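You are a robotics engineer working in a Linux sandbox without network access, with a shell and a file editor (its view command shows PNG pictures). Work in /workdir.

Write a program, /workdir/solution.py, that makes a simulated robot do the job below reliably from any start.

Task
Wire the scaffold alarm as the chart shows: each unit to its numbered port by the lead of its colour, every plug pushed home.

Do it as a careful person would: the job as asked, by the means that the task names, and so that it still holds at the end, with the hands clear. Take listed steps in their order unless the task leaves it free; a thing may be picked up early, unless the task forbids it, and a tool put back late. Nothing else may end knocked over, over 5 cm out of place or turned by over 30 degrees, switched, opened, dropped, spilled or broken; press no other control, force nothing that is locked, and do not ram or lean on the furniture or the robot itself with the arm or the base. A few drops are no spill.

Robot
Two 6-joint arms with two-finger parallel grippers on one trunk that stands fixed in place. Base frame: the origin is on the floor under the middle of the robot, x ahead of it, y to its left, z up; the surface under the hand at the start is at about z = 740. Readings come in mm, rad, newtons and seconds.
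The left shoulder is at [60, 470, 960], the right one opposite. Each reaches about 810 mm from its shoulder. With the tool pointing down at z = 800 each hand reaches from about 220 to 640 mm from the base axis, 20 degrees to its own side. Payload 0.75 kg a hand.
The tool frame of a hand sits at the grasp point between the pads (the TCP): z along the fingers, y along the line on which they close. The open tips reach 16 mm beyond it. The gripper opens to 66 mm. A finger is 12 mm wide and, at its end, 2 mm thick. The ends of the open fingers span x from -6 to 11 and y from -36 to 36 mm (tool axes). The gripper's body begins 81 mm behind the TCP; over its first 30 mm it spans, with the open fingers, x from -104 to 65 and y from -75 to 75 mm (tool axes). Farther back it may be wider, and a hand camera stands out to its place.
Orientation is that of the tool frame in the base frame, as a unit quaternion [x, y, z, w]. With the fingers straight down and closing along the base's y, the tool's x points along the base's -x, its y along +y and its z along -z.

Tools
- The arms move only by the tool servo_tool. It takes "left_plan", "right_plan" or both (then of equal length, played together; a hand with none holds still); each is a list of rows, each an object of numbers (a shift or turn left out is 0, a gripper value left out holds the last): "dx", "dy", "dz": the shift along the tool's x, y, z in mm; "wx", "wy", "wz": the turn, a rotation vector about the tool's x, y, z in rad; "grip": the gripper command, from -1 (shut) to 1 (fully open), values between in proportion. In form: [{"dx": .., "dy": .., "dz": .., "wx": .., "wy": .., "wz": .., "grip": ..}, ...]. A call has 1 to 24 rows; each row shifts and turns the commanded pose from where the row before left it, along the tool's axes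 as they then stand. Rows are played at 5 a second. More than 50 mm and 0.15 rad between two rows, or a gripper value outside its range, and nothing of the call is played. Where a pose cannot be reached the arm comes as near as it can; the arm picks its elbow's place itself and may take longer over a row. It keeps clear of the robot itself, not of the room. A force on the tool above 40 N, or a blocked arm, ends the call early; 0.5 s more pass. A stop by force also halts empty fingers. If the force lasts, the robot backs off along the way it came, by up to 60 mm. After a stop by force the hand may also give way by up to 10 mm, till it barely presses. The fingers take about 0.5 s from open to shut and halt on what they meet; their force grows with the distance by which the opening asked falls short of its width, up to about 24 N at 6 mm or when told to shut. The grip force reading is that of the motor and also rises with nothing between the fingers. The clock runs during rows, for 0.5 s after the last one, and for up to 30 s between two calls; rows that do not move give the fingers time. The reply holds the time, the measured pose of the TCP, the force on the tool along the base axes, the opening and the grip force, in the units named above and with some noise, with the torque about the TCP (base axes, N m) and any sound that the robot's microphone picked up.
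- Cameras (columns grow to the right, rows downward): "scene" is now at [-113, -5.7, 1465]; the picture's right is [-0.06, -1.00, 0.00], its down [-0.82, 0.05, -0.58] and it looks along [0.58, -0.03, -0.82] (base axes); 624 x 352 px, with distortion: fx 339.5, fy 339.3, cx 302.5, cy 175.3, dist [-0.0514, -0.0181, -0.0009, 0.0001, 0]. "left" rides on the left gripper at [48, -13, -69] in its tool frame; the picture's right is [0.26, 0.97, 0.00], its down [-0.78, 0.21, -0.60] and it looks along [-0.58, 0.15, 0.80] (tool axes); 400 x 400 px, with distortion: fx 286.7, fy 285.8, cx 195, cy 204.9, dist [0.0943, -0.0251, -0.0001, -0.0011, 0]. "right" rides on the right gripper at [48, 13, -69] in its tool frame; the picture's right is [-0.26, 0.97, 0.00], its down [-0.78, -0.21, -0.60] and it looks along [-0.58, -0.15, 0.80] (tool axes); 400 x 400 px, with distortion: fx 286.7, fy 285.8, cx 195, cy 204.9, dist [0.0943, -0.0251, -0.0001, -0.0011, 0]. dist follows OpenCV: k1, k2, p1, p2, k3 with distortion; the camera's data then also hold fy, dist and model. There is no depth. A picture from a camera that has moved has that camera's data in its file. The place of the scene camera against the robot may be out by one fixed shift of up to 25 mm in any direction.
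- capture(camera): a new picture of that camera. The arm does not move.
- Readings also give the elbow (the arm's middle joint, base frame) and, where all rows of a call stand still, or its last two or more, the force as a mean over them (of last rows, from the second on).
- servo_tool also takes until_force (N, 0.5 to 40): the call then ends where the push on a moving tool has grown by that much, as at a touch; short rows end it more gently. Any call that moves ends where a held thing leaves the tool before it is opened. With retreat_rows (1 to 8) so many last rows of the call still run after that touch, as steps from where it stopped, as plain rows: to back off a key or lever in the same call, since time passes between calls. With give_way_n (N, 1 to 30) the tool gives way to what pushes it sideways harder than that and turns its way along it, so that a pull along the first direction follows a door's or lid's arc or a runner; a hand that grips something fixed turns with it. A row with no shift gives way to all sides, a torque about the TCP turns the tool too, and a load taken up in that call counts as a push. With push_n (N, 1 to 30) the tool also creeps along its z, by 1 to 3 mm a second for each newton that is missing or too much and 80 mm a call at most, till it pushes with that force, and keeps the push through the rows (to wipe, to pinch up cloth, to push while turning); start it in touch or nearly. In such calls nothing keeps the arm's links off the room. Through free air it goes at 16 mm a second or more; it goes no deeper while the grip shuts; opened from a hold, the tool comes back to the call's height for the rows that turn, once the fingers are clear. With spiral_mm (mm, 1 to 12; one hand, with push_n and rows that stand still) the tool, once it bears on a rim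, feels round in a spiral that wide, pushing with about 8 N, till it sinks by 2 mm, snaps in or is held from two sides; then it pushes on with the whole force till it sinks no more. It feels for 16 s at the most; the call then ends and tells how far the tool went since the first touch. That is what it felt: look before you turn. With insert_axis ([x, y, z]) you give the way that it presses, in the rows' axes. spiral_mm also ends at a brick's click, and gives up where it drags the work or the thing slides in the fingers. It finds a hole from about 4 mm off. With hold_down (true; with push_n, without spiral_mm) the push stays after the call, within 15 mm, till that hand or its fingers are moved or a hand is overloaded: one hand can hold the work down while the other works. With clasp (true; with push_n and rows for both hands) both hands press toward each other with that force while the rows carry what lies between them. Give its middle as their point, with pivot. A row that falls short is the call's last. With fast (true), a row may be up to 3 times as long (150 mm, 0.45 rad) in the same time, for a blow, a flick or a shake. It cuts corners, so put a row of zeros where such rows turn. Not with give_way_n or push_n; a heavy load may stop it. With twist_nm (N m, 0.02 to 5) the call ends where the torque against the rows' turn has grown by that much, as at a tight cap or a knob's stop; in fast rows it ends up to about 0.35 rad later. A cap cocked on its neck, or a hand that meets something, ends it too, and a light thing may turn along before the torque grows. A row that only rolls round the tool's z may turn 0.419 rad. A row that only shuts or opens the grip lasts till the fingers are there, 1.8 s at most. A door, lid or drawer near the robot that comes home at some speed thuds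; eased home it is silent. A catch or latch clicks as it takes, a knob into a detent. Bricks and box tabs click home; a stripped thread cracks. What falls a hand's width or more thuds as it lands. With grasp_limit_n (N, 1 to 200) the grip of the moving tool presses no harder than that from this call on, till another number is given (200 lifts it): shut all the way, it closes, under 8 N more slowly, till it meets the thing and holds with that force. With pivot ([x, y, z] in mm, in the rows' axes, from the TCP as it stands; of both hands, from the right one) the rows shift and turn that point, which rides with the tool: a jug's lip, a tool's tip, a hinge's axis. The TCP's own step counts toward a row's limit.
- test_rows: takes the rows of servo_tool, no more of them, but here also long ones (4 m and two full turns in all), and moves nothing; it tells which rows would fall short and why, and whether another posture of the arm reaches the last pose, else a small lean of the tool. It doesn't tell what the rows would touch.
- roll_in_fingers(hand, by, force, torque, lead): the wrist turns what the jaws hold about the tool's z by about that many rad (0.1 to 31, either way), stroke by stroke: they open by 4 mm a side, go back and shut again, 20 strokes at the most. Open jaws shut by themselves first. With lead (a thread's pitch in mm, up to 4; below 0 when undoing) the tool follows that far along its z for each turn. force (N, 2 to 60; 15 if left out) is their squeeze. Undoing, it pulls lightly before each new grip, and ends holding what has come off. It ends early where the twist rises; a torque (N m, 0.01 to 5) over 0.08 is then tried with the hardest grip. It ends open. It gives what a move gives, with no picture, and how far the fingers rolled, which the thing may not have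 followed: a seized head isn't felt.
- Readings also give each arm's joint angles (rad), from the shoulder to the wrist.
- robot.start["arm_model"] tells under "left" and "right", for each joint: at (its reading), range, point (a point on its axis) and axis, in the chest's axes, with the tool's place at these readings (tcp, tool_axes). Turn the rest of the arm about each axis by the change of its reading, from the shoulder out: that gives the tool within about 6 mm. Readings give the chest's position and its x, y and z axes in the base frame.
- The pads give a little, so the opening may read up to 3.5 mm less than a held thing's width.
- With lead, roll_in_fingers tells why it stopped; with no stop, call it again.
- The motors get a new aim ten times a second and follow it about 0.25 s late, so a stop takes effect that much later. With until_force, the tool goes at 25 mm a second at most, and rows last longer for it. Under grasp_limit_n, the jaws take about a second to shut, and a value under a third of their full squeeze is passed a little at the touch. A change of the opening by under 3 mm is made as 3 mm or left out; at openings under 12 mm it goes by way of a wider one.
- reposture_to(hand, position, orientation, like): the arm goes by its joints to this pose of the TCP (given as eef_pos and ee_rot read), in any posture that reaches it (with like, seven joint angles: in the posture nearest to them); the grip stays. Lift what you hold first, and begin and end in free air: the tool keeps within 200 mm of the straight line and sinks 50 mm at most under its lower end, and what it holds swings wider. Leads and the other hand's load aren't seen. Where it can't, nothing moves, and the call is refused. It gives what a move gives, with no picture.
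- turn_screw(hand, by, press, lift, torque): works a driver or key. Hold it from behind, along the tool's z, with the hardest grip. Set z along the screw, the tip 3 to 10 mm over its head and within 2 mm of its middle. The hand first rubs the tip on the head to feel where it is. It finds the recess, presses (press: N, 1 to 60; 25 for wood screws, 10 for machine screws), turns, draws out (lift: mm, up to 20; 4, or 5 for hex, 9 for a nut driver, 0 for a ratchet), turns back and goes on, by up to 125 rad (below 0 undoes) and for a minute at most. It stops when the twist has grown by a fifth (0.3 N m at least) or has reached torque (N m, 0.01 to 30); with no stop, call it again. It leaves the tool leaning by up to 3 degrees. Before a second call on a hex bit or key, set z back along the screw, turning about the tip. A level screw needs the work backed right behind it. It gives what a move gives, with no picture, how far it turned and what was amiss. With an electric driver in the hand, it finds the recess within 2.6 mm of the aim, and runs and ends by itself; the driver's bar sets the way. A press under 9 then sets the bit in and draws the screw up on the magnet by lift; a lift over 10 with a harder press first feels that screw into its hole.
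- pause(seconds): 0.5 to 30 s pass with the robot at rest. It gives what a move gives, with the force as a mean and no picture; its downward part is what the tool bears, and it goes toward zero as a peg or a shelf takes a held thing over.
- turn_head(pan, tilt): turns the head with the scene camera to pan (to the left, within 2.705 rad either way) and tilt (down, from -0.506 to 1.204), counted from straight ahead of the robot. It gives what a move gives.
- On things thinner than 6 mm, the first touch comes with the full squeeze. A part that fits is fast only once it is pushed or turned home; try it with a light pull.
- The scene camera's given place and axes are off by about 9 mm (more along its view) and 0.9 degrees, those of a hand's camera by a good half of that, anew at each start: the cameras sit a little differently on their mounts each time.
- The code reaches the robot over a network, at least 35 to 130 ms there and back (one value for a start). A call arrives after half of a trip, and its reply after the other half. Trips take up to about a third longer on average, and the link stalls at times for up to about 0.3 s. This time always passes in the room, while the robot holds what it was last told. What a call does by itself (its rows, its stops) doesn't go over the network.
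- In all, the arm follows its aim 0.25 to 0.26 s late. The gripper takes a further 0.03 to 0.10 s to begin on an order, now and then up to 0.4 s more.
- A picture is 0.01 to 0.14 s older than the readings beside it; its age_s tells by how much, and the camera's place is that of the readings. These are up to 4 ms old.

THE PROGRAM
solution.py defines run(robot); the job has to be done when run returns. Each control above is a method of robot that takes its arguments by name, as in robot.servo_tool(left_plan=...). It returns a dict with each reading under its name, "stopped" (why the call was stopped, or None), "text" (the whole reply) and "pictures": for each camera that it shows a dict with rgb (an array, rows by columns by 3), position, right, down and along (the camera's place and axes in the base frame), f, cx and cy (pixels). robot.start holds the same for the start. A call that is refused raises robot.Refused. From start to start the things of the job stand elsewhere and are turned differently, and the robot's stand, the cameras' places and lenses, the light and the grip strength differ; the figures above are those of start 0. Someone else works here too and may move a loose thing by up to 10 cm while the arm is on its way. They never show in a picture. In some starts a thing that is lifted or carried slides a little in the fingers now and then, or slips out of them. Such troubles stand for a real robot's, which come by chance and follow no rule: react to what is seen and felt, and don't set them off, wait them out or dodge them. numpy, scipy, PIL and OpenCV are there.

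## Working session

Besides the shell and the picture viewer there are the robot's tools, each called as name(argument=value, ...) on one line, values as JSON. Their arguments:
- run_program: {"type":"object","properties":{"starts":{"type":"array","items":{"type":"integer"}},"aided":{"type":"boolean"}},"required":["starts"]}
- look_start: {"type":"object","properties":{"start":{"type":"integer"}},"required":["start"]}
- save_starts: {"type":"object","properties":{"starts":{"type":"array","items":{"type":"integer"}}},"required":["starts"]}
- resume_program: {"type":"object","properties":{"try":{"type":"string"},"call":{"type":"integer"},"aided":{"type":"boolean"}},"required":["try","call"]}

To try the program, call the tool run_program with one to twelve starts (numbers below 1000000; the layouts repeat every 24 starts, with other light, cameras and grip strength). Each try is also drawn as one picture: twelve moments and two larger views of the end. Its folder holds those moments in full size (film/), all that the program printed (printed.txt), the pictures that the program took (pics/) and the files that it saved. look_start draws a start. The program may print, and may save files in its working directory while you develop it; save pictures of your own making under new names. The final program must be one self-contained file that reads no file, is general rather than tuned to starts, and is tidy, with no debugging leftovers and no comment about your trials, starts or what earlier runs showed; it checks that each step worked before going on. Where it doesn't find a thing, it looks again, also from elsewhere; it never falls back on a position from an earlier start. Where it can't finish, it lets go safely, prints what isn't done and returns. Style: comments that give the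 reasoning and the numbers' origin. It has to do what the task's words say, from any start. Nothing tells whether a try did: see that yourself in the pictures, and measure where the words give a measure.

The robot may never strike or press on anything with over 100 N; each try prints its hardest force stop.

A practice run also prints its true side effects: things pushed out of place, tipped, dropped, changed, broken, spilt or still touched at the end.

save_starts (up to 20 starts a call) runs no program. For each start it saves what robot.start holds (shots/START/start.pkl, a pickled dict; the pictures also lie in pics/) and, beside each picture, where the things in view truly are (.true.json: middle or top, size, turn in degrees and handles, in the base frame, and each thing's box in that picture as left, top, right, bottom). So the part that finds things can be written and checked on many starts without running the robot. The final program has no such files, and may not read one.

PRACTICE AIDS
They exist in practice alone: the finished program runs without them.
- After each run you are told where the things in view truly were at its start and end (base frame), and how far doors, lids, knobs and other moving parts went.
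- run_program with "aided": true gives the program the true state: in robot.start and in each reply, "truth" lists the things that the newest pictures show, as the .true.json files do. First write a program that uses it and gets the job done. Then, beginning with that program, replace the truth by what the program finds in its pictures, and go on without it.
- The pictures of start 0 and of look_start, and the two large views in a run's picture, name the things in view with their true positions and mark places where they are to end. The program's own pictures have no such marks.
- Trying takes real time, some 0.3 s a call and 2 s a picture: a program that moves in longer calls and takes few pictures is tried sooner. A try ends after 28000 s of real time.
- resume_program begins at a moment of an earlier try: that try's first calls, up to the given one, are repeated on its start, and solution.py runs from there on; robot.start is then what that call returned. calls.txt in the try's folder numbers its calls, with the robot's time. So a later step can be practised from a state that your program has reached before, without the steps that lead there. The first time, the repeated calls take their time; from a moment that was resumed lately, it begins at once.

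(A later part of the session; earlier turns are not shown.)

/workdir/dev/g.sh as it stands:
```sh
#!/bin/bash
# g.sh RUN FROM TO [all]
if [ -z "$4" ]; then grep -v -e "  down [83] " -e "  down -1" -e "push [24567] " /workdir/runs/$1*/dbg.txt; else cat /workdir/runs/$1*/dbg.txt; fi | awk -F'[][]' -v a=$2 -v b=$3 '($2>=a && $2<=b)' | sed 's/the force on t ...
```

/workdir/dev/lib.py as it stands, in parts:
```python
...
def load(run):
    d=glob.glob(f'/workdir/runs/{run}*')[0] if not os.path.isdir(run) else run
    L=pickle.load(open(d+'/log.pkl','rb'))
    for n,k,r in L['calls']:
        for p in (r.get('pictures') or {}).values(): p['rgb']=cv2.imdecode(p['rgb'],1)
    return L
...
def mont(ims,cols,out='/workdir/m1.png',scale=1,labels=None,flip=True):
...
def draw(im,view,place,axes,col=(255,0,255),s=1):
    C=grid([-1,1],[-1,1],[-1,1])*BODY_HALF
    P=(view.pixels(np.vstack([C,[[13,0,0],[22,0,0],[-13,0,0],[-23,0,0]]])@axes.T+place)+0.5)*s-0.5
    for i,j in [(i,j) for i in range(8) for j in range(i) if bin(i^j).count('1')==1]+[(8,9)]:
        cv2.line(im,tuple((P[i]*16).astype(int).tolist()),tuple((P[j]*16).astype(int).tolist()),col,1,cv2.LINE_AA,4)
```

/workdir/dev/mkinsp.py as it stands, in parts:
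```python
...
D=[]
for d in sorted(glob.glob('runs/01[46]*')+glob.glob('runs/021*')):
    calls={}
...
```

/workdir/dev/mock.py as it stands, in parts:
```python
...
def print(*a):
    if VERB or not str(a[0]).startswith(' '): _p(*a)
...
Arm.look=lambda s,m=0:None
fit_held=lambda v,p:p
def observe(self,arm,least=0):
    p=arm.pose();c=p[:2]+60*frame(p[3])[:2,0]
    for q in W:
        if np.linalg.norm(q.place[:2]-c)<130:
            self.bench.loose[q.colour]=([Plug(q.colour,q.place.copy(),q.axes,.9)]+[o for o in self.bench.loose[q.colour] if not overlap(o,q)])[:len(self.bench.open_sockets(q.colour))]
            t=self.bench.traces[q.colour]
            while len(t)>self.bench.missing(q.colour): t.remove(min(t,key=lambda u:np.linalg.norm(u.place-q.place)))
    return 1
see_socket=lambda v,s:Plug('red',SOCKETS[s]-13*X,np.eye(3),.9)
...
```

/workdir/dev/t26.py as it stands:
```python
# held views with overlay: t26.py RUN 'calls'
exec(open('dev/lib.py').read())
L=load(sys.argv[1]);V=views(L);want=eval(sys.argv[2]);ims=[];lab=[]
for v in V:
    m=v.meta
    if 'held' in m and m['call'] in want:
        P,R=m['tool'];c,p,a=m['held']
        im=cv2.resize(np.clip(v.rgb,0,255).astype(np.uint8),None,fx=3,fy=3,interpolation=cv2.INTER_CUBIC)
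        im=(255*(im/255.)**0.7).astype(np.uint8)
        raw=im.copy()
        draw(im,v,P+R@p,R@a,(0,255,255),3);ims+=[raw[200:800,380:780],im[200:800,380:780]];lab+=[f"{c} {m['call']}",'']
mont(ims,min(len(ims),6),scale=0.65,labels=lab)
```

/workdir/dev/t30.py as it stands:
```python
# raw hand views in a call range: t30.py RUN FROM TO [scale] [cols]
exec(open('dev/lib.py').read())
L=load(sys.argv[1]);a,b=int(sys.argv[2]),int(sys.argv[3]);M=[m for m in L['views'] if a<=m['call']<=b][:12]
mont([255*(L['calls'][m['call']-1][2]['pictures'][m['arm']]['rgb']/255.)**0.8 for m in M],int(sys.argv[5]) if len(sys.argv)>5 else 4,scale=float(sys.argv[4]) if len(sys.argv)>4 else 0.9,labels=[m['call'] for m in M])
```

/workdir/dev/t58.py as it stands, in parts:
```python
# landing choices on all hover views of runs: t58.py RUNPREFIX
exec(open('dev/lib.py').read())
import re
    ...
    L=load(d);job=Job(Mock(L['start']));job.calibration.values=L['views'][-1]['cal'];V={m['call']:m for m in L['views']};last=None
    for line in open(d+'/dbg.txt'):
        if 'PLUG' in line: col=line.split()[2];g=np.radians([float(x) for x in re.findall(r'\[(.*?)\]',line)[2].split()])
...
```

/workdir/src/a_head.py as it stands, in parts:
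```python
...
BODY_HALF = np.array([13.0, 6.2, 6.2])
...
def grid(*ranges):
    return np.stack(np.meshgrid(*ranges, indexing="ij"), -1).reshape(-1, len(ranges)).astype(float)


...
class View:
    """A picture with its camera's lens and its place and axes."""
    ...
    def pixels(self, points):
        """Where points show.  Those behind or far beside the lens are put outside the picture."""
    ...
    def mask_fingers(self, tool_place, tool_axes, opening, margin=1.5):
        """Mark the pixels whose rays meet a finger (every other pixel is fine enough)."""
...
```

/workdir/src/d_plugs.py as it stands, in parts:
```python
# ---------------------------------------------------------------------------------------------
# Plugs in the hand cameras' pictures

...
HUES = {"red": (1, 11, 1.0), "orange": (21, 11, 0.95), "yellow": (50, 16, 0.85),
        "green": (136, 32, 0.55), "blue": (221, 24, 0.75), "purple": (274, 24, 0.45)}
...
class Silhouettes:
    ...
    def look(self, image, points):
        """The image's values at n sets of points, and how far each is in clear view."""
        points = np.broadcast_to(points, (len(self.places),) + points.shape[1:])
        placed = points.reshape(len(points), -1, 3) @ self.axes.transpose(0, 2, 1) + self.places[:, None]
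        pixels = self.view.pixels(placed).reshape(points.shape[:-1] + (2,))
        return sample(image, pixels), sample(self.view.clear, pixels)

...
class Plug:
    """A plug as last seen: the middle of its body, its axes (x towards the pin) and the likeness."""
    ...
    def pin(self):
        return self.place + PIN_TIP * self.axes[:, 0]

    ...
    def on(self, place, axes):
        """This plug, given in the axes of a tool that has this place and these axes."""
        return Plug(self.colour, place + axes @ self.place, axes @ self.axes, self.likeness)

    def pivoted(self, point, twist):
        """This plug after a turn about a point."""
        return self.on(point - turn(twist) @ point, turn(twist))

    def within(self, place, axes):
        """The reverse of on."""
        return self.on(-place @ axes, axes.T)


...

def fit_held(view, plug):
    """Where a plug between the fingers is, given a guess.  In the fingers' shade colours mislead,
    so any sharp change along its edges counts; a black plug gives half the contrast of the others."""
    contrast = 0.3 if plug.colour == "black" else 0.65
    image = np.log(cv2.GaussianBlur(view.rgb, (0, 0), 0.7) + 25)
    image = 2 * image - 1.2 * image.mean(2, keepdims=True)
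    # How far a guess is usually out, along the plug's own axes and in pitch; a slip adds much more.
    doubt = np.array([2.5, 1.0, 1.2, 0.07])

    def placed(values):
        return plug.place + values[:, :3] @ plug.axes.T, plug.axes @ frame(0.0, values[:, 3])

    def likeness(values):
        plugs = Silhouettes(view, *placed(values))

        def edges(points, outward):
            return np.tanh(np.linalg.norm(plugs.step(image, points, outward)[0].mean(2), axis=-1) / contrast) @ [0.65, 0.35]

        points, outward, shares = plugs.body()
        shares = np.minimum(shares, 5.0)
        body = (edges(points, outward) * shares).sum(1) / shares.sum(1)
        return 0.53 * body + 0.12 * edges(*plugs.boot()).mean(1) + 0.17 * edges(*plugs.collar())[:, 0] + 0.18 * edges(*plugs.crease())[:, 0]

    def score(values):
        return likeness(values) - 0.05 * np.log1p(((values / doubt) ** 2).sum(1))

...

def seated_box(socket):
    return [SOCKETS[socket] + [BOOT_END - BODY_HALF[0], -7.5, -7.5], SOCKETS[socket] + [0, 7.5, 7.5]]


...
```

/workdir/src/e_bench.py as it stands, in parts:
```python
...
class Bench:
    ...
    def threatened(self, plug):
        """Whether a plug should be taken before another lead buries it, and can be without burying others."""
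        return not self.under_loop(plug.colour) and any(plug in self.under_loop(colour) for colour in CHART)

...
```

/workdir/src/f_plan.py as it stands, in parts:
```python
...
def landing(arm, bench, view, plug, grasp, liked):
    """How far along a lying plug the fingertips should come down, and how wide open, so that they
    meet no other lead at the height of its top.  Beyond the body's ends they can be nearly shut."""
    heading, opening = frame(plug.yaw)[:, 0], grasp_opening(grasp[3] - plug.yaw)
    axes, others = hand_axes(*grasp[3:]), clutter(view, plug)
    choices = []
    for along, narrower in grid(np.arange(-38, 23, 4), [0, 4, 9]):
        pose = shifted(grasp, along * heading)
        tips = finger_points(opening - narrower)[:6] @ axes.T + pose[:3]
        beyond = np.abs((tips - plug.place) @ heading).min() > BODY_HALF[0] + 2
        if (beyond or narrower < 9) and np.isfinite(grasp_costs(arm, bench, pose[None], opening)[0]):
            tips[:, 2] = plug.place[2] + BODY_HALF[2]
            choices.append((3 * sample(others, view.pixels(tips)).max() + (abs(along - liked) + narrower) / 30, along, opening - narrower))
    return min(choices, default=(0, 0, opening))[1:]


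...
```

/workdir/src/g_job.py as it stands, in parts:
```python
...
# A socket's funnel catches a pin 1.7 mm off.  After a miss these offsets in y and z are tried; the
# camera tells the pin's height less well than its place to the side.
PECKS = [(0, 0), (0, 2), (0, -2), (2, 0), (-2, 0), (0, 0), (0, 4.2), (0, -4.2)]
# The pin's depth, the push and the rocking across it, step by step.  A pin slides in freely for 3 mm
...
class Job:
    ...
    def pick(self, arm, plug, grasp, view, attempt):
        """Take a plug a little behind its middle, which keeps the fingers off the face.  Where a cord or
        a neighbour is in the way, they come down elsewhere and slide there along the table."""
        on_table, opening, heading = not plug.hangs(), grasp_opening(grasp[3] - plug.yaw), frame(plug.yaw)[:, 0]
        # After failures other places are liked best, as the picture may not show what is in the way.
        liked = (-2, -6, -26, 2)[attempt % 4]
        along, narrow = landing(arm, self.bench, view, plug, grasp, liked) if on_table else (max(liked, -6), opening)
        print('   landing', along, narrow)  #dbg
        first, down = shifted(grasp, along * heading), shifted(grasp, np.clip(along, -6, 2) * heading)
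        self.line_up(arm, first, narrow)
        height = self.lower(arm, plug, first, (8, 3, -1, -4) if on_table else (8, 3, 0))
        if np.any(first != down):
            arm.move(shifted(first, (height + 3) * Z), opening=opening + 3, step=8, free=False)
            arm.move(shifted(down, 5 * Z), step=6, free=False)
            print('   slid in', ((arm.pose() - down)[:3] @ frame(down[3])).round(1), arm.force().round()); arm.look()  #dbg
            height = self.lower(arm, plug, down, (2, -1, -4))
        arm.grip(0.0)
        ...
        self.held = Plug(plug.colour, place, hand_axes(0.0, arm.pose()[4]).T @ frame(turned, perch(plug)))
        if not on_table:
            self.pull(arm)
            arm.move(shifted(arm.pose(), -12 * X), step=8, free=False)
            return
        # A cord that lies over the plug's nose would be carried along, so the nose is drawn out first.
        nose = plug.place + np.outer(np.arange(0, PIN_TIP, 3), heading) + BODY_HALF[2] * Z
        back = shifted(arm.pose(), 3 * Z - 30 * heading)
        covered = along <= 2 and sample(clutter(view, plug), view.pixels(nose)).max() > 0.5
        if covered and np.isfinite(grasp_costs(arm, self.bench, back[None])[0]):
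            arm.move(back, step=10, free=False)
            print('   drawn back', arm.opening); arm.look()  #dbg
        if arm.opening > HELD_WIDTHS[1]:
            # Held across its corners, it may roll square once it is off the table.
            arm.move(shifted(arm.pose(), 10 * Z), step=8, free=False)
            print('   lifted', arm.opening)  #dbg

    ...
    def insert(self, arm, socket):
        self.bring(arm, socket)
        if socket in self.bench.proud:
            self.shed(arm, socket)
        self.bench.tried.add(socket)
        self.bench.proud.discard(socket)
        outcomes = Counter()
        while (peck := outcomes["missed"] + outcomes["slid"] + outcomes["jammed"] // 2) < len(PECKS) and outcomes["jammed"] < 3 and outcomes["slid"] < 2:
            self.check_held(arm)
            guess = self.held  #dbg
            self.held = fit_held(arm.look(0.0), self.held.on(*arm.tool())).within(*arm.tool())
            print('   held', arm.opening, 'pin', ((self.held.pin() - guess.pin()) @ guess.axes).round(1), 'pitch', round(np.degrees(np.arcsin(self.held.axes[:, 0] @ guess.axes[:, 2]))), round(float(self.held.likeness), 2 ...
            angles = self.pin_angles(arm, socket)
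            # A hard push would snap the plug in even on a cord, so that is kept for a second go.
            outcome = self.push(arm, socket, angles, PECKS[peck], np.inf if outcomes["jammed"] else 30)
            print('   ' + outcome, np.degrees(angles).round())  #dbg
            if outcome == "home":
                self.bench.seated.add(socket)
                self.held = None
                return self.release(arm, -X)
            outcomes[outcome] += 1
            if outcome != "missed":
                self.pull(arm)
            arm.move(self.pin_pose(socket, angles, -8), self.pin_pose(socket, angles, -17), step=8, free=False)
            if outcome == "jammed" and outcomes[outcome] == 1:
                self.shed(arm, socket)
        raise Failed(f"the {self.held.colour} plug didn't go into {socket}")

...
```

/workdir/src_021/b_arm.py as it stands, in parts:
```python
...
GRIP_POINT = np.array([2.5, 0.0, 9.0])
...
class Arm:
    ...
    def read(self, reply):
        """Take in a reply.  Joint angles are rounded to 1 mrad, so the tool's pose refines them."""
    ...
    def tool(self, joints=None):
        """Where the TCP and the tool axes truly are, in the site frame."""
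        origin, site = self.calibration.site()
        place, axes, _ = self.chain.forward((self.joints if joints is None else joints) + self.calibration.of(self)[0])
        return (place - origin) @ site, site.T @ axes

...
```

View /workdir/m1.png

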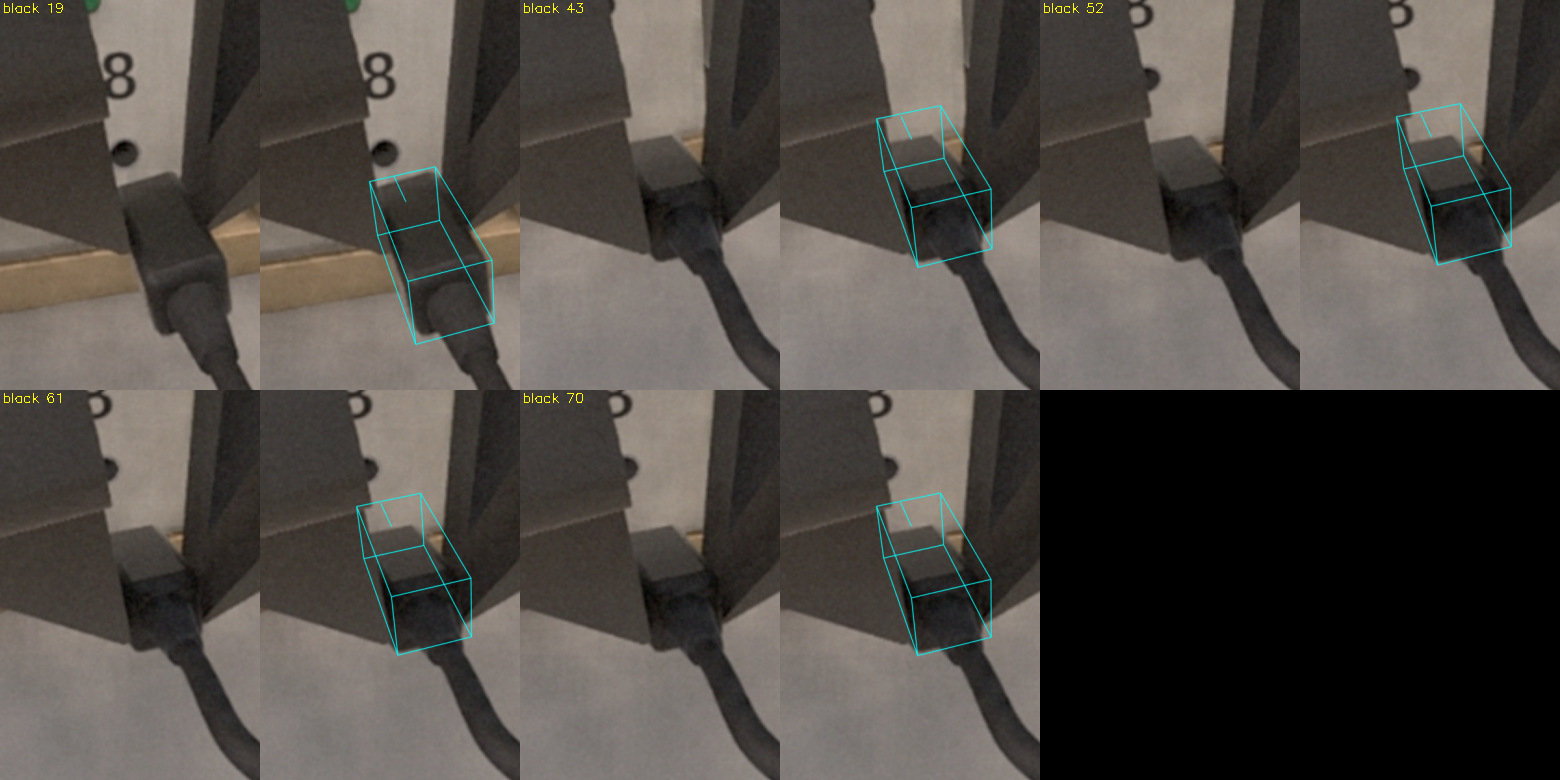

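```bash
cd /workdir && cat > dev/t59.py <<'E'
exec(open('dev/lib.py').read())
_s=open('src/d_plugs.py').read();_s=_s[_s.index('def fit_held'):_s.index('def seated_box')]
exec(_s.replace('0.05 * np.log1p','W * np.log1p'))
L=load('022');ims=[];lab=[]
for m in L['views']:
    if 'held' in m and m['call'] in (43,52,61,106):
        v=View(L['calls'][m['call']-1][2]['pictures'][m['arm']],m['place'],m['axes']);v.mask_fingers(*m['tool'],m['opening'],0.)
        g=Plug('black',*m['guess']).on(*m['tool'])
        for W in (0.05,0.025,0.01):
            p=fit_held(v,g);print(m['call'],W,((p.pin()-g.pin())@g.axes).round(1),round(np.degrees(p.pitch-g.pitch)),round(float(p.likeness),2))
        im=cv2.resize(np.clip(v.rgb,0,255).astype(np.uint8),None,fx=3,fy=3,interpolation=cv2.INTER_CUBIC);im=(255*(im/255.)**0.6).astype(np.uint8);draw(im,v,p.place,p.axes,(0,255,255),3);ims.append(im[300:700,380:780])
mont(ims,4)
E
python3 dev/t59.py; ls dev/held.pkl; grep -l held.pkl dev/*.py
```

```text
43 0.05 [-0.1 -0.5  1.2] 2 0.52
43 0.025 [-8.6 -1.   1.6] 3 0.61
43 0.01 [-5.3 -0.9 11. ] 22 0.63
52 0.05 [ 0.4 -0.1  0.3] 1 0.54
52 0.025 [-0.   0.9 -9.3] -16 0.64
52 0.01 [ 0.1  0.8 -9.5] -16 0.64
61 0.05 [-0.  -0.   0.1] 0 0.56
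61 0.025 [-0.  -0.   0.2] 0 0.56
61 0.01 [-0.7  0.9 -9.5] -16 0.62
106 0.05 [ 0.1 -0.   0. ] 0 0.56
106 0.025 [-1.1  0.9 -9.6] -17 0.65
106 0.01 [ -0.1   0.8 -10.2] -17 0.65
dev/held.pkl
dev/t33.py
dev/t34.py
dev/t35.py
dev/t36.py
```

View /workdir/m1.png

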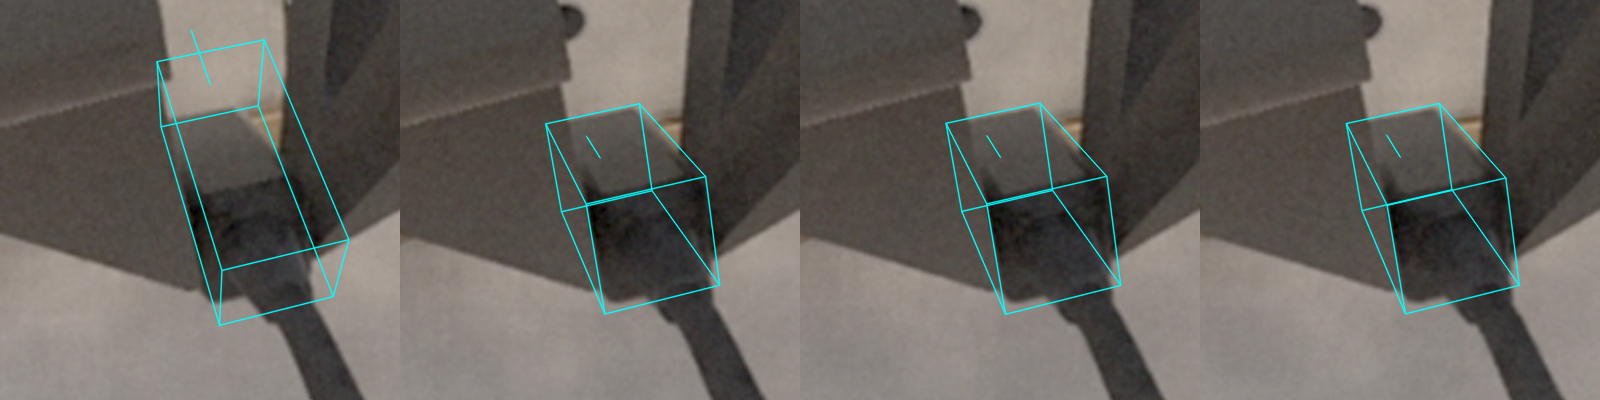

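```bash
cd /workdir && cat dev/t33.py; echo ----; cat dev/t35.py; echo ---; cat dev/t36.py
```

```text
# collect held views into one pickle
exec(open('dev/lib.py').read())
out=[]
for run in ['014_start112','016_start145','016_start146','016_start150','016_start162','016_start163','016_start166','020_start145']:
    L=load(run);V=views(L)
    for v in V:
        m=v.meta
        if 'held' in m:
            out.append(dict(run=run,pic=L['calls'][m['call']-1][2]['pictures'][m['arm']],m=m))
pickle.dump(out,open('dev/held.pkl','wb'));print(len(out))
----
exec(open('dev/lib.py').read())
def crease(self):
    """Points on the edge between the rear and the top face"""
    core = BODY_HALF - EDGE_ROUNDING
    middle = core*[-1,0,1] + EDGE_ROUNDING*0.707*np.array([-1,0,1])
    outward = unit(np.cross(Y, self.eye - middle))
    return (middle + np.outer(np.linspace(-0.8,0.8,5), core*Y))[None,None], outward[:,:,None]
Silhouettes.crease=crease
def fit2(view, plug, scale=0.7, wc=0.15, prior=0.05, wide=2.0):
    image = np.log(cv2.GaussianBlur(view.rgb, (0, 0), 0.7) + 25)
    image = 2 * image - 1.2 * image.mean(2, keepdims=True)
    doubt = np.array([2.5, 1.0, 1.2, 0.07])
    def placed(values):
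        return plug.place + values[:, :3] @ plug.axes.T, plug.axes @ frame(0.0, values[:, 3])
    def likeness(values):
        plugs = Silhouettes(view, *placed(values))
        def edges(points, outward, s=scale):
            return np.tanh(np.linalg.norm(plugs.step(image, points, outward)[0].mean(2), axis=-1) / s) @ [0.65, 0.35]
        points, outward, shares = plugs.body()
        shares = np.minimum(shares, 5.0)
        body = (edges(points, outward) * shares).sum(1) / shares.sum(1)
        p,o=plugs.crease()
        return (1-wc)*(0.65 * body + 0.15 * edges(*plugs.boot()).mean(1) + 0.2 * edges(*plugs.collar())[:, 0])+wc*edges(p,o*wide)[:,0]
    def score(values):
        return likeness(values) - prior * np.log1p(((values / doubt) ** 2).sum(1))
    slips = grid(np.arange(-10.5, 11, 1.5), [-1, 0, 1], np.arange(-7, 7.5, 1.0), np.arange(-0.42, 0.8, 0.07))
    starts = slips[np.argsort(-np.concatenate([score(part) for part in np.array_split(slips, 8)]))[:2]]
    best, _ = max((climb(score, start, 0.5 * doubt, 6, 200) for start in (np.zeros(4), *starts)), key=lambda fit: fit[1])
    places, axes = placed(best[None])
    return Plug(plug.colour, places[0], axes[0], likeness(best[None])[0]), best
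if __name__=='__main__':
    D=[d for d in pickle.load(open('dev/held.pkl','rb')) if d['m']['held'][0]=='black']
    g126=[d for d in D if d['m']['call']==126][0]['m']['guess']
    ims=[];lab=[]
    for d in D:
        m=d['m'];v=View(d['pic'],m['place'],m['axes']);v.mask_fingers(*m['tool'],m['opening'],0.0)
        g=Plug('black',*(g126 if m['call'] in(135,157,179) else m['guess'])).on(*m['tool'])
        s=f"{d['run'][-3:]} {m['call']}"
        for kw in eval(sys.argv[1]):
            p,b=fit2(v,g,**kw);s+=f" | {b[0]:4.1f} {b[1]:4.1f} {b[2]:4.1f} {np.degrees(b[3]):3.0f} {p.likeness:.2f}"
        print(s)
        im=cv2.resize(np.clip(v.rgb,0,255).astype(np.uint8),None,fx=3,fy=3,interpolation=cv2.INTER_CUBIC);im=(255*(im/255.)**0.55).astype(np.uint8)
        draw(im,v,p.place,p.axes,(0,255,255),3);P,R=m['tool']
        u=v.pixels((P+R@GRIP_POINT)[None])[0].astype(int)*3
        ims.append(im[u[1]-230:u[1]+170,u[0]-110:u[0]+110]);lab.append(d['run'][-3:]+' '+str(m['call']))
    mont(ims,11,scale=0.62,labels=lab)
---
src=open('dev/t35.py').read().split("if __name__")[0];exec(src)
D=[d for d in pickle.load(open('dev/held.pkl','rb')) if d['m']['held'][0]!='black'][int(sys.argv[2])::2]
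KW=eval(sys.argv[1]);R=[]
for d in D:
    m=d['m'];v=View(d['pic'],m['place'],m['axes']);v.mask_fingers(*m['tool'],m['opening'],0.0)
    g=Plug('black',*m['guess']).on(*m['tool']);old=Plug(*m['held']).on(*m['tool'])
    s=f"{d['run'][-3:]} {m['call']} {m['held'][0][:3]} old {((old.pin()-g.pin())@g.axes).round(1)} {np.degrees(np.arcsin(old.axes[:,0]@g.axes[:,2])):.0f}";r=[]
    for kw in KW:
        p,b=fit2(v,g,**kw);e=(p.pin()-old.pin())@g.axes;r.append(np.r_[e,p.likeness]);s+=f" | {e[0]:4.1f} {e[1]:4.1f} {e[2]:4.1f} {np.degrees(b[3]):3.0f} {p.likeness:.2f}"
    R.append(r)
    if np.abs(np.array(r)[:,:3]).max()>1.0: print(s)
R=np.array(R);print('mean',R.mean(0),'\nsd',R.std(0),R[:,:,3].min(0))
```

```bash
cd /workdir && cat > dev/t60.py <<'E'
# held views that were followed by a snap at the first push
exec(open('dev/lib.py').read())
import re
out=[]
for d in sorted(glob.glob('runs/021*')+glob.glob('runs/016*')):
    good=[];last=None
    for l in open(d+'/dbg.txt'):
        if '   held' in l: last=int(l[1:l.index(']')])
        if '   near' in l and '(0, 0)' not in l: last=None
        if '   home' in l and last: good.append(last)
    L=load(d)
    for m in L['views']:
        if 'held' in m and m['call'] in good: out.append(dict(run=d[5:],pic=L['calls'][m['call']-1][2]['pictures'][m['arm']],m=m))
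pickle.dump(out,open('dev/held2.pkl','wb'));print(len(out))
E
python3 dev/t60.py
cat > dev/t61.py <<'E'
exec(open('dev/lib.py').read())
_s=open('src/d_plugs.py').read();_s=_s[_s.index('def fit_held'):_s.index('def seated_box')]
_s=_s.replace('0.05 * np.log1p','P["w"] * np.log1p').replace('        return 0.53 * body','''        top = plugs.look(image, grid([-8, -3, 2, 6.5, 10.5], [0], BODY_HALF[2:])[None])[0]
        uneven = np.tanh(np.linalg.norm(np.ptp(top, axis=1), axis=-1) / contrast / P["s"]) ** 2
        return -P["u"] * uneven + 0.53 * body''')
exec(_s)
D=pickle.load(open('dev/held2.pkl','rb'));D=[d for i,d in enumerate(D) if d['m']['held'][0]=='black' or i%4==0]
for P in eval(sys.argv[1]):
    rng=np.random.default_rng(1);E={}
    for d in D:
        m=d['m'];v=View(d['pic'],m['place'],m['axes']);v.mask_fingers(*m['tool'],m['opening'],0.0);c=m['held'][0];t=Plug(*m['held'])
        g1=t.pivoted(GRIP_POINT+rng.normal(0,3,3)*[1,0,1],Y*rng.choice([-1,1])*rng.uniform(.2,.36))
        for k,g in enumerate([Plug(c,*m['guess']),g1]):
            p=fit_held(v,g.on(*m['tool'])).within(*m['tool']);e=(p.pin()-t.pin())@t.axes
            E.setdefault((c=='black',k),[]).append(np.hypot(e[1],e[2])>2.5 or abs(e[0])>4)
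    print(P,{k:f'{sum(e)}/{len(e)}' for k,e in E.items()},flush=True)
E
(python3 dev/t61.py '[dict(w=.05,u=0,s=2),dict(w=.05,u=.25,s=3),dict(w=.03,u=.25,s=3)]' & python3 dev/t61.py '[dict(w=.02,u=0,s=2),dict(w=.02,u=.25,s=3),dict(w=.03,u=.2,s=2)]'; wait)
```

```text
183
{'w': 0.02, 'u': 0, 's': 2} {(False, 0): '2/37', (False, 1): '5/37', (True, 0): '2/26', (True, 1): '9/26'}
{'w': 0.05, 'u': 0, 's': 2} {(False, 0): '0/37', (False, 1): '14/37', (True, 0): '0/26', (True, 1): '11/26'}
{'w': 0.02, 'u': 0.25, 's': 3} {(False, 0): '1/37', (False, 1): '6/37', (True, 0): '3/26', (True, 1): '11/26'}
{'w': 0.05, 'u': 0.25, 's': 3} {(False, 0): '0/37', (False, 1): '13/37', (True, 0): '2/26', (True, 1): '11/26'}
{'w': 0.03, 'u': 0.2, 's': 2} {(False, 0): '1/37', (False, 1): '7/37', (True, 0): '2/26', (True, 1): '11/26'}
{'w': 0.03, 'u': 0.25, 's': 3} {(False, 0): '1/37', (False, 1): '5/37', (True, 0): '2/26', (True, 1): '10/26'}
```

```bash
cd /workdir && python3 - <<'E'
p='src/d_plugs.py';s=open(p).read()
s=s.replace('''def fit_held(view, plug):
    """Where a plug between the fingers is, given a guess.  In the fingers' shade colours mislead,
    so any sharp change along its edges counts; a black plug gives half the contrast of the others."""''','''def fit_held(view, plug, trust):
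    """Where a plug between the fingers is, given a guess that is trusted more (1) or less.  In the
    fingers' shade colours mislead, so any sharp change along its edges counts; a black plug gives
    half the contrast of the others."""''')
s=s.replace("likeness(values) - 0.05 * np.log1p","likeness(values) - 0.05 * trust * np.log1p")
open(p,'w').write(s)
p='src/g_job.py';s=open(p).read()
s=s.replace('''# camera tells the pin's height less well than its place to the side.
PECKS = [(0, 0), (0, 2), (0, -2), (2, 0), (-2, 0), (0, 0), (0, 4.2), (0, -4.2)]''','''# camera tells the pin's height less well than its place to the side.  Three misses suggest that the
# plug has turned in the fingers, so the fourth try goes by the picture alone.
PECKS = [(0, 0), (0, 2), (0, -2), (0, 0), (2, 0), (-2, 0), (0, 4.2), (0, -4.2)]''')
s=s.replace("self.held.on(*arm.tool())).within(*arm.tool())\n            print('   held'","self.held.on(*arm.tool()), 0.3 if peck == 3 else 1.0).within(*arm.tool())\n            print('   held'")
open(p,'w').write(s)
E
sed -i 's/^fit_held=lambda v,p:p/fit_held=lambda v,p,t:p\nlanding=lambda a,b,v,p,g,l:(l,21.)\nclutter=lambda v,p:np.zeros((2,2),np.float32)/; s/^    return 1$/    return V[0]/' dev/mock.py
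python3 dev/snap.py 021_start244 190 "job.connect('black')
job.connect('black') if job.bench.open_sockets('black') else 0
raise Failed('end')"
```

```text
1949 solution.py
[190] cpu 49 pics 35
```

resume_program(try="021_start244", call=190)

```text
start 244: the program ran to its end; ended at 357 s after 36 calls; force stops 0; side effects: none; picture: runs/023_start244/film.png
truly, at the start (base frame, mm): red lead middle [396.0, 209.0, 743.0]; red plug middle [398.0, 390.0, 746.0], turned -45.0 degrees; red plug middle [394.0, 27.0, 746.0], turned -43.0 degrees; white lead middle [290.0, 187.0, 743.0]; white plug middle [272.0, 368.0, 746.0], turned -39.0 degrees; white plug middle [308.0, 6.0, 746.0], turned -42.0 degrees; orange lead middle [462.0, 148.0, 743.0]; orange plug middle [455.0, 330.0, 746.0], turned -43.0 degrees; orange plug middle [469.0, -34.0, 746.0], turned -43.0 degrees; blue lead middle [340.0, 187.0, 743.0]; blue plug middle [330.0, 369.0, 746.0], turned -41.0 degrees; blue plug middle [350.0, 6.0, 746.0], turned -43.0 degrees; green lead middle [340.0, -277.0, 743.0]; green plug middle [336.0, -95.0, 746.0], turned -43.0 degrees; green plug middle [344.0, -459.0, 746.0], turned -46.0 degrees; purple lead middle [438.0, -203.0, 743.0]
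truly, at the end (base frame, mm): red lead middle [396.0, 209.0, 743.0]; red plug middle [398.0, 390.0, 746.0], turned -44.0 degrees; red plug middle [394.0, 27.0, 746.0], turned -43.0 degrees; white lead middle [290.0, 187.0, 743.0]; white plug middle [272.0, 368.0, 746.0], turned -39.0 degrees; white plug middle [308.0, 6.0, 746.0], turned -42.0 degrees; orange lead middle [396.0, 121.0, 760.0]; orange plug middle [486.0, 205.0, 777.0], turned 100.0 degrees; orange plug middle [487.0, 40.0, 776.0], turned 89.0 degrees; blue lead middle [340.0, 187.0, 743.0]; blue plug middle [330.0, 369.0, 746.0], turned -39.0 degrees; blue plug middle [350.0, 6.0, 746.0], turned -43.0 degrees; green lead middle [340.0, -277.0, 743.0]; green plug middle [336.0, -95.0, 746.0], turned -43.0 degrees; green plug middle [344.0, -459.0, 746.0], turned -46.0 degrees; purple lead middle [396.0, -226.0, 759.0]
[35] Giving up: end
[36] Not done: red into BATTERY, red into port 1, white into SIREN, white into port 3, green into MOTION, green int
[36] cpu 5 pics 5
```

```bash
cd /workdir && dev/g.sh 023 0 50 all | grep -v work; python3 dev/t30.py 023 0 60 0.8 5
```

```text
[2]    search black [-76.  -87.7   1.6] 0.62 [([-111.0, -116.0], 79, 0.78)]
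[2] PLUG black port 8 [-111. -116.    6.] 79 0.78 right cost 0.47 ytr [79. 24.  8.]
[4]    seen [-111.5 -115.7    7.1] 79 0.83 [0.07 0.02 1.  ]
[5]    landing -18.0 21.0
[7]    above 17 [-1.8  1.6 15.4]
[8]    down 8 [-0.5 -0.7  8.5] 2
[9]    down 3 [-0.1 -0.5  2.8] 1
[10]    down -1 [ 0.3 -0.9  1.7] 7
[12]    slid in [-0.7  0.4  3.7] [-9. -7.  4.]
[14]    down 2 [0.2 0.9 2. ] 3
[15]    down -1 [0.3 0.  1.8] 9
[17]    width 11.9 F [ 0. -1. -0.]
[18]    drawn back 11.9
[22]    held 11.9 pin [ 0.6  0.6 -1.4] pitch -3 0.69 grip [-6.4 -0.6  3.7]
[25]    near (0, 0) [-1.6 -0.6 -0.4] slant 0
[33]    home [27. -6.]
[35] Giving up: end
[36] Not done: red into BATTERY, red into port 1, white into SIREN, white into port 3, green into MOTION, green into port 4, blue into KEYPAD, blue in
[36] cpu 5 pics 5
```

View /workdir/m1.png

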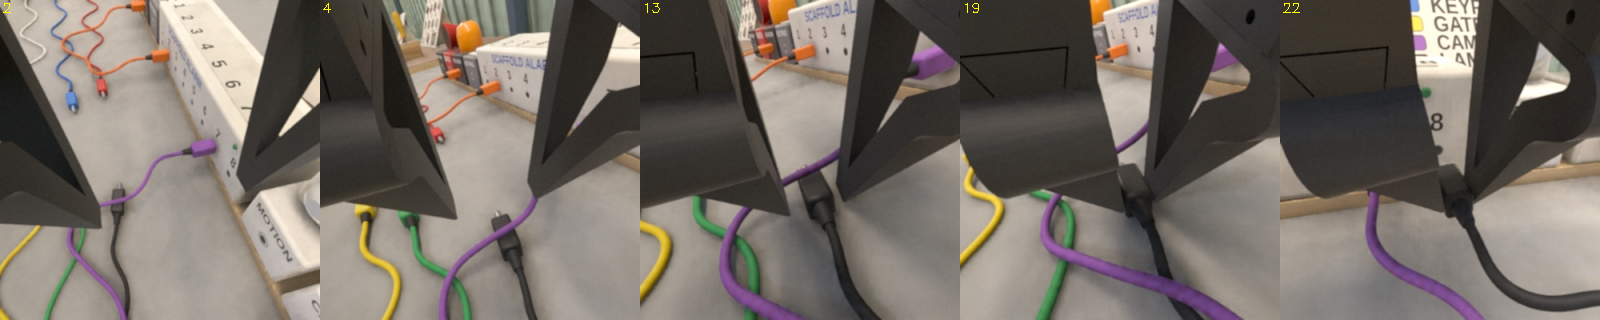

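```bash
cd /workdir && dev/g.sh 021_start243 481 522; dev/g.sh 021_start244 213 223;  dev/g.sh 021_start244 519 536; dev/g.sh 021_start263 314 330; python3 dev/t26.py 021_start243 'range(481,522)'
```

```text
[481] PLUG white port 3 [-208.   72.    7.] -89 0.77 left cost 0.65 ytr [-89.  24.  -8.]
[484]    seen [-207.3   67.5    7.4] -88 0.8 [-0.1   0.    0.99]
[487]    above 17 [ 0.8  1.  17.6]
[492]    width 12.2 F [ 4. -3.  0.]
[495]    held 11.9 pin [-4.7 -0.8 -2.3] pitch -6 0.62 grip [1.9 0.8 3.6]
[498]    near (0, 0) [-1.9  0.2 -0.6] slant 0
[499]    work 0 0 [-1.1 54.7 34.6] [-9.  8.  3.]  
[500]    work 3 0 [ 0.1 54.4 34. ] [-17.  12.   5.]  
[501]    work 7 0 [ 1.5 54.4 33.9] [-20.  11.   4.]  
[502]    work 12 0 [ 2.  54.3 33.8] [-25.   9.   2.]  
[503]    work 18 0 [ 2.9 53.9 34. ] [-30.   9.   2.]  
[504]    work 22 7 [ 3.1 54.2 34.1] [-3.  4.  3.]  stopped
[505]    work 24 11 [ 3.6 54.  33. ] [-3.  2.  3.]  stopped
[506]    work 29 11 [ 3.8 53.9 33. ] [-5.  4.  3.]  stopped
[507]    work 29 14 [ 4.1 53.8 32.6] [-5.  4.  4.]  stopped
[508]    jammed [30.  0.]
[509]    work -8 0 [ 3.9 54.3 32.7] [18. -9.  1.]  
[510]    work -15 7 [ 3.6 54.3 32.8] [17.  4. -0.]  
[511]    work -22 10 [-27.8  30.8  27.4] [ 1. -2.  3.]  
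[519]    held 11.9 pin [-0.8 -0.2  0.3] pitch 1 0.63 grip [2.8 1.  3.6]
[519] Trying again: the white plug sits badly in the fingers
[521]    put down [-167.   12.    9.]
[213]    seen [-107.4 -113.3    6.5] 76 0.89 [0.01 0.02 1.  ]
[216]    above 17 [ 0.3  0.2 16.5]
[219] Trying again: the fingers didn't get down beside the black plug
[221] The hand is not clear yet: stopped in row 4 (right hand): the held thing left the tool; the commanded pose is now the measured one
[221] PLUG black port 8 [-107. -113.    6.] 76 0.89 right cost 0.82 ytr [76. 24.  0.]
[223]    seen [-105.9 -111.9    6.4] 76 0.88 [0.01 0.01 1.  ]
[519] PLUG white port 3 [-193.   57.   11.] -93 0.68 left cost 1.17 ytr [-93.  46.   0.]
[523]    seen [-191.1   51.7    7.1] -85 0.69 [-0.07  0.    1.  ]
[526]    above 17 [ 0.5 -1.5 16.6]
[531]    width 11.9 F [ 0. -1.  0.]
[534]    held 11.9 pin [-6.1  0.3 -2.8] pitch -2 0.55 grip [ 4.9 -0.3  4.1]
[534] Trying again: the white plug sits badly in the fingers
[536]    put down [-170.   53.    8.]
[314]    search red [-102.9   92.6   -1.6] 0.62 [([-102.0, 95.0], -76, 0.81)]
[314] PLUG red port 1 [-102.   95.    6.] -76 0.81 left cost 0.73 ytr [-76.  20.  -8.]
[316]    seen [-102.2   96.4    7.7] -78 0.78 [-0.09 -0.1   0.99]
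[319]    above 17 [ 0.2  1.5 16.9]
[323]    down -4 [1.6 1.4 1.1] 10
[325]    width 12.9 F [ 1. -1. -3.]
[327] Trying again: the red plug has slipped out
```

View /workdir/m1.png

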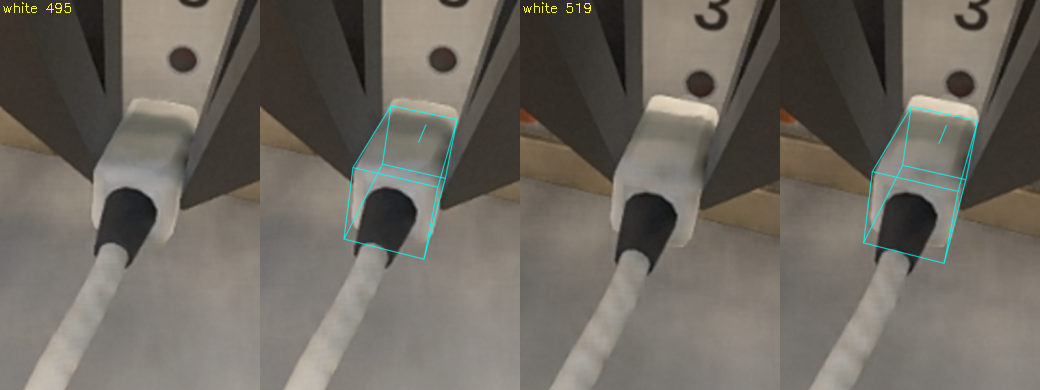

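```bash
cd /workdir && cat > dev/t62.py <<'E'
exec(open('dev/lib.py').read())
_s=open('src/d_plugs.py').read();_s=_s[_s.index('def fit_held'):_s.index('def seated_box')]
exec(_s.replace('0.3 if plug.colour == "black" else 0.65','C'))
ims=[];lab=[]
for d in sorted(glob.glob('runs/021*')+glob.glob('runs/016*')):
    L=load(d);prev=-99
    for m in L['views']:
        if 'held' in m and m['held'][0]=='white':
            first=m['call']-prev>25;prev=m['call']
            if not first: continue
            v=View(L['calls'][m['call']-1][2]['pictures'][m['arm']],m['place'],m['axes']);v.mask_fingers(*m['tool'],m['opening'],0.)
            g=Plug('white',*m['guess']).on(*m['tool']);s=f"{d[-3:]} {m['call']} {m['socket']:7s}";E=[]
            for C in (0.65,0.3,0.15):
                p=fit_held(v,g,1);e=(p.pin()-g.pin())@g.axes;E.append(e);s+=f" | {e[0]:4.1f} {e[1]:4.1f} {e[2]:4.1f} {np.degrees(p.pitch-g.pitch):3.0f} {p.likeness:.2f}"
                if C==0.3: q=p
            if np.ptp(E,axis=0).max()>0.9 or np.abs(E).max()>3:
                print(s)
                im=cv2.resize(np.clip(v.rgb,0,255).astype(np.uint8),None,fx=3,fy=3,interpolation=cv2.INTER_CUBIC);draw(im,v,q.place,q.axes,(0,255,255),3);u=(v.pixels(q.place[None])[0]*3).astype(int);ims.append(im[u[1]-150:u[1]+190,u[0]-110:u[0]+110]);lab.append(s[:8])
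mont(ims,7,labels=lab)
E
python3 dev/t62.py
```

```text
145 522 port 3  | -0.1 -0.1  0.4   0 0.60 | -0.9 -0.2  1.0   2 0.80 |  0.4 -0.1 -0.2  -1 0.91
146 115 port 3  | -1.5 -0.5 -0.1   2 0.57 | -2.9 -0.6  0.2   2 0.79 | -3.2 -0.7  0.2   1 0.92
150 507 SIREN   | -0.2 -1.0  0.8   2 0.59 | -2.9 -1.3  1.5   2 0.82 | -3.3 -1.3 -2.5  -5 0.96
150 535 port 3  | -2.5 -0.9 -1.3  -1 0.56 | -3.8 -1.2 -0.4   1 0.78 | -3.5 -1.2 -0.6   1 0.89
162 394 port 3  | -0.4 -0.8  0.3   1 0.57 | -1.1 -1.0  1.1   3 0.80 | -1.9 -1.0 -0.4  -0 0.93
163 662 SIREN   | -1.2 -0.3 -0.2   0 0.62 | -2.1 -0.7  0.8   2 0.83 | -2.0 -0.8  0.6   2 0.95
241 548 port 3  | -0.8  0.2 -0.7  -1 0.67 | -2.1  0.1  0.4   2 0.91 | -2.3  0.1  0.3   2 0.99
243 495 port 3  | -4.7 -0.9 -2.3  -6 0.62 | -3.4 -0.9  1.9   3 0.84 | -2.7 -0.9  1.5   3 0.96
244 534 port 3  | -5.9  0.3 -2.8  -2 0.55 | -6.2  0.4 -2.1   0 0.76 | -5.9  0.5 -2.1   1 0.88
247 570 port 3  |  0.3  0.4  1.2   1 0.60 | -1.1  0.3 -0.3  -1 0.82 | -1.3  0.2 -0.3  -1 0.96
247 597 SIREN   | -1.0  0.6  0.2  -0 0.59 | -0.9  0.6 -0.1  -1 0.77 | -2.4  0.3  0.7   2 0.91
258 505 port 3  | -1.7 -0.2 -0.2   1 0.52 | -2.8 -0.6  1.0   2 0.74 | -2.8 -0.7  0.8   2 0.89
259 534 SIREN   | -1.3 -0.2 -0.7  -1 0.67 | -2.6 -0.4  0.3   2 0.90 | -2.7 -0.4 -0.1   2 0.98
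262 486 SIREN   | -2.5  0.4  0.8   1 0.64 | -3.1  0.4  1.2   2 0.84 | -0.6  0.2  0.6   1 0.93
263 433 port 3  | -3.3  0.2  0.1  -0 0.57 | -3.6  0.1  0.2  -0 0.79 | -3.1  0.1 -0.1  -0 0.91
263 463 SIREN   | -0.7  0.2 -0.1  -1 0.63 | -2.3 -0.0  0.9   2 0.83 | -1.7 -0.2  1.4   3 0.93
```

View /workdir/m1.png

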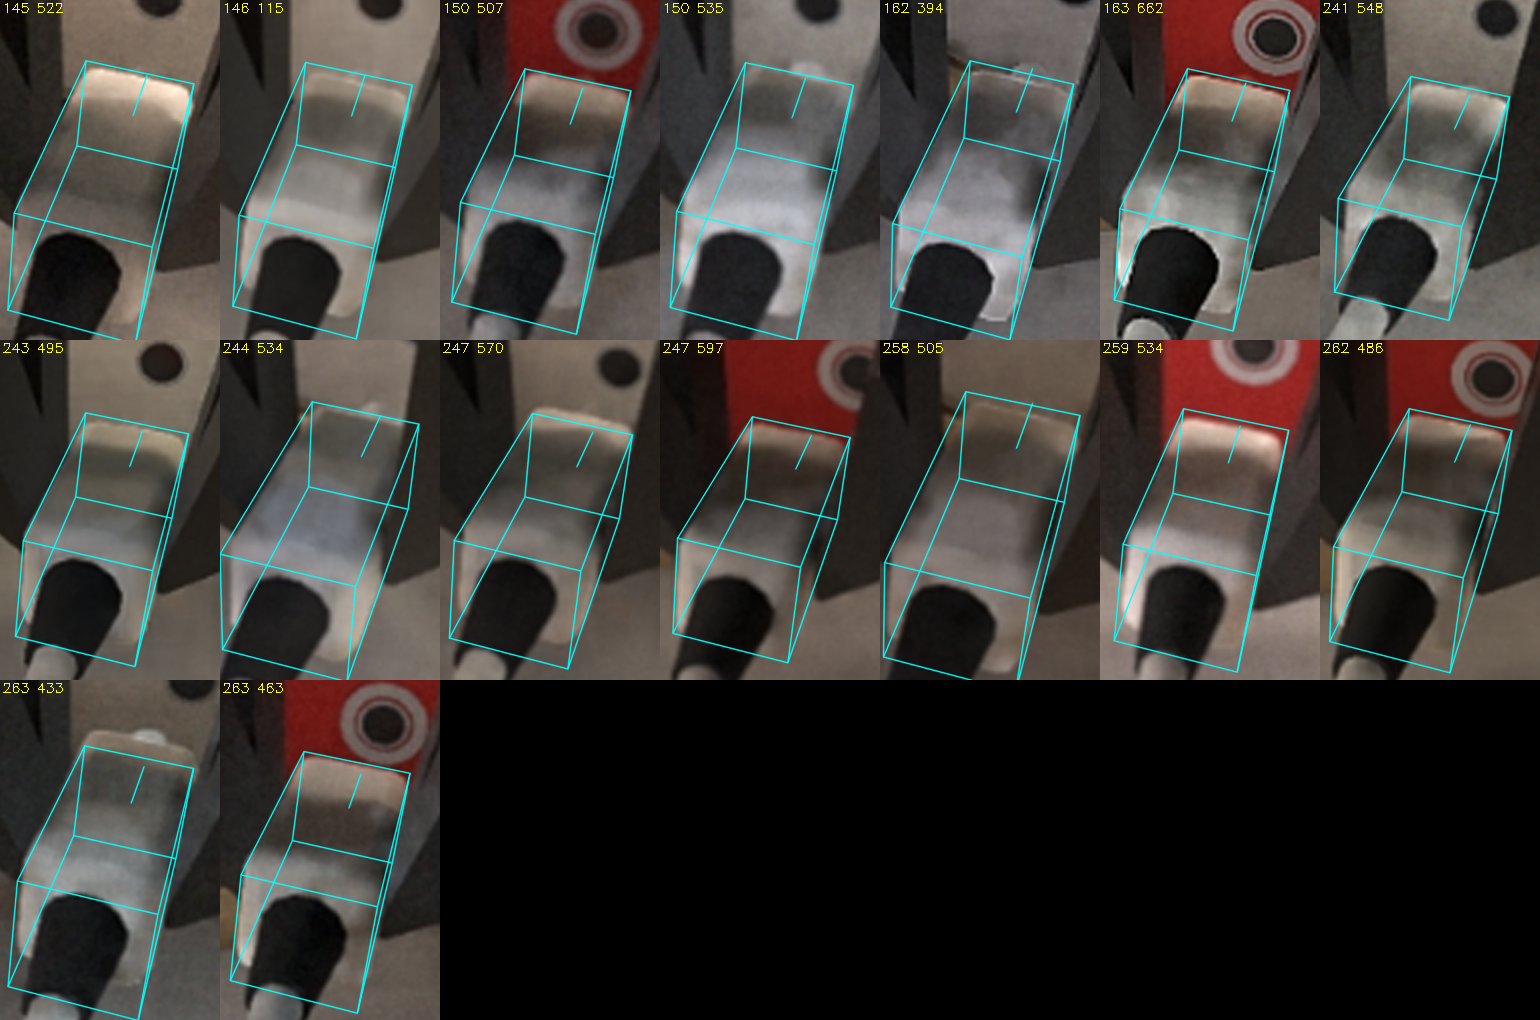

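```bash
cd /workdir && python3 - <<'E'
p='src/d_plugs.py';s=open(p).read()
s=s.replace('''so any sharp change along its edges counts; a black plug gives
    half the contrast of the others."""
    contrast = 0.3 if plug.colour == "black" else 0.65''','''so any sharp change along its edges counts; black and white
    plugs give half the contrast of the others."""
    contrast = 0.65 if plug.colour in HUES else 0.3''')
open(p,'w').write(s)
p='src/f_plan.py';s=open(p).read()
s=s.replace("grid(np.arange(-38, 23, 4), [0, 4, 9])","grid(np.arange(-39, 22, 3), [0, 4, 9])")
open(p,'w').write(s)
p='src/g_job.py';s=open(p).read()
s=s.replace("liked = (-2, -6, -26, 2)[attempt % 4]","liked = (-3, -6, -27, 0)[attempt % 4]").replace("np.clip(along, -6, 2)","np.clip(along, -6, 0)").replace("covered = along <= 2 and","covered = along <= 0 and")
open(p,'w').write(s)
E
grep -n "contrast =" src/d_plugs.py; python3 dev/mock.py 42 2>&1 | tail -8 | cut -c1-160; ./build.sh dev; rm -rf src_024; cp -r src src_024
```

```text
260:    contrast = 0.65 if plug.colour in HUES else 0.3
PLUG green MOTION [-148. -431.    7.] -89 0.9 right cost 0.4 yaw, tilt, roll [-89.  28.   0.] rest None
PLUG white port 3 [-199.  119.    7.] -95 0.9 left cost 1.14 yaw, tilt, roll [-95.  24.  -8.] rest None
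PLUG white SIREN [-181.  482.    6.] 88 0.9 left cost 0.25 yaw, tilt, roll [88. 24.  0.] rest None
PLUG blue port 5 [-229.   22.    6.] -98 0.9 right cost 2.32 yaw, tilt, roll [-98.  24. -24.] rest None
PLUG blue KEYPAD [-171.  381.    6.] 82 0.9 left cost 0.16 yaw, tilt, roll [82. 24.  0.] rest None
PLUG yellow port 6 [-207.  -45.    7.] 90 0.9 right cost 1.22 yaw, tilt, roll [90. 24. 16.] rest None
PLUG yellow GATE [-210. -413.    7.] -94 0.9 right cost 1.37 yaw, tilt, roll [-108.   36.   -8.] rest None
left set() rows 3163 10.055237531661987
1928 solution.py
```

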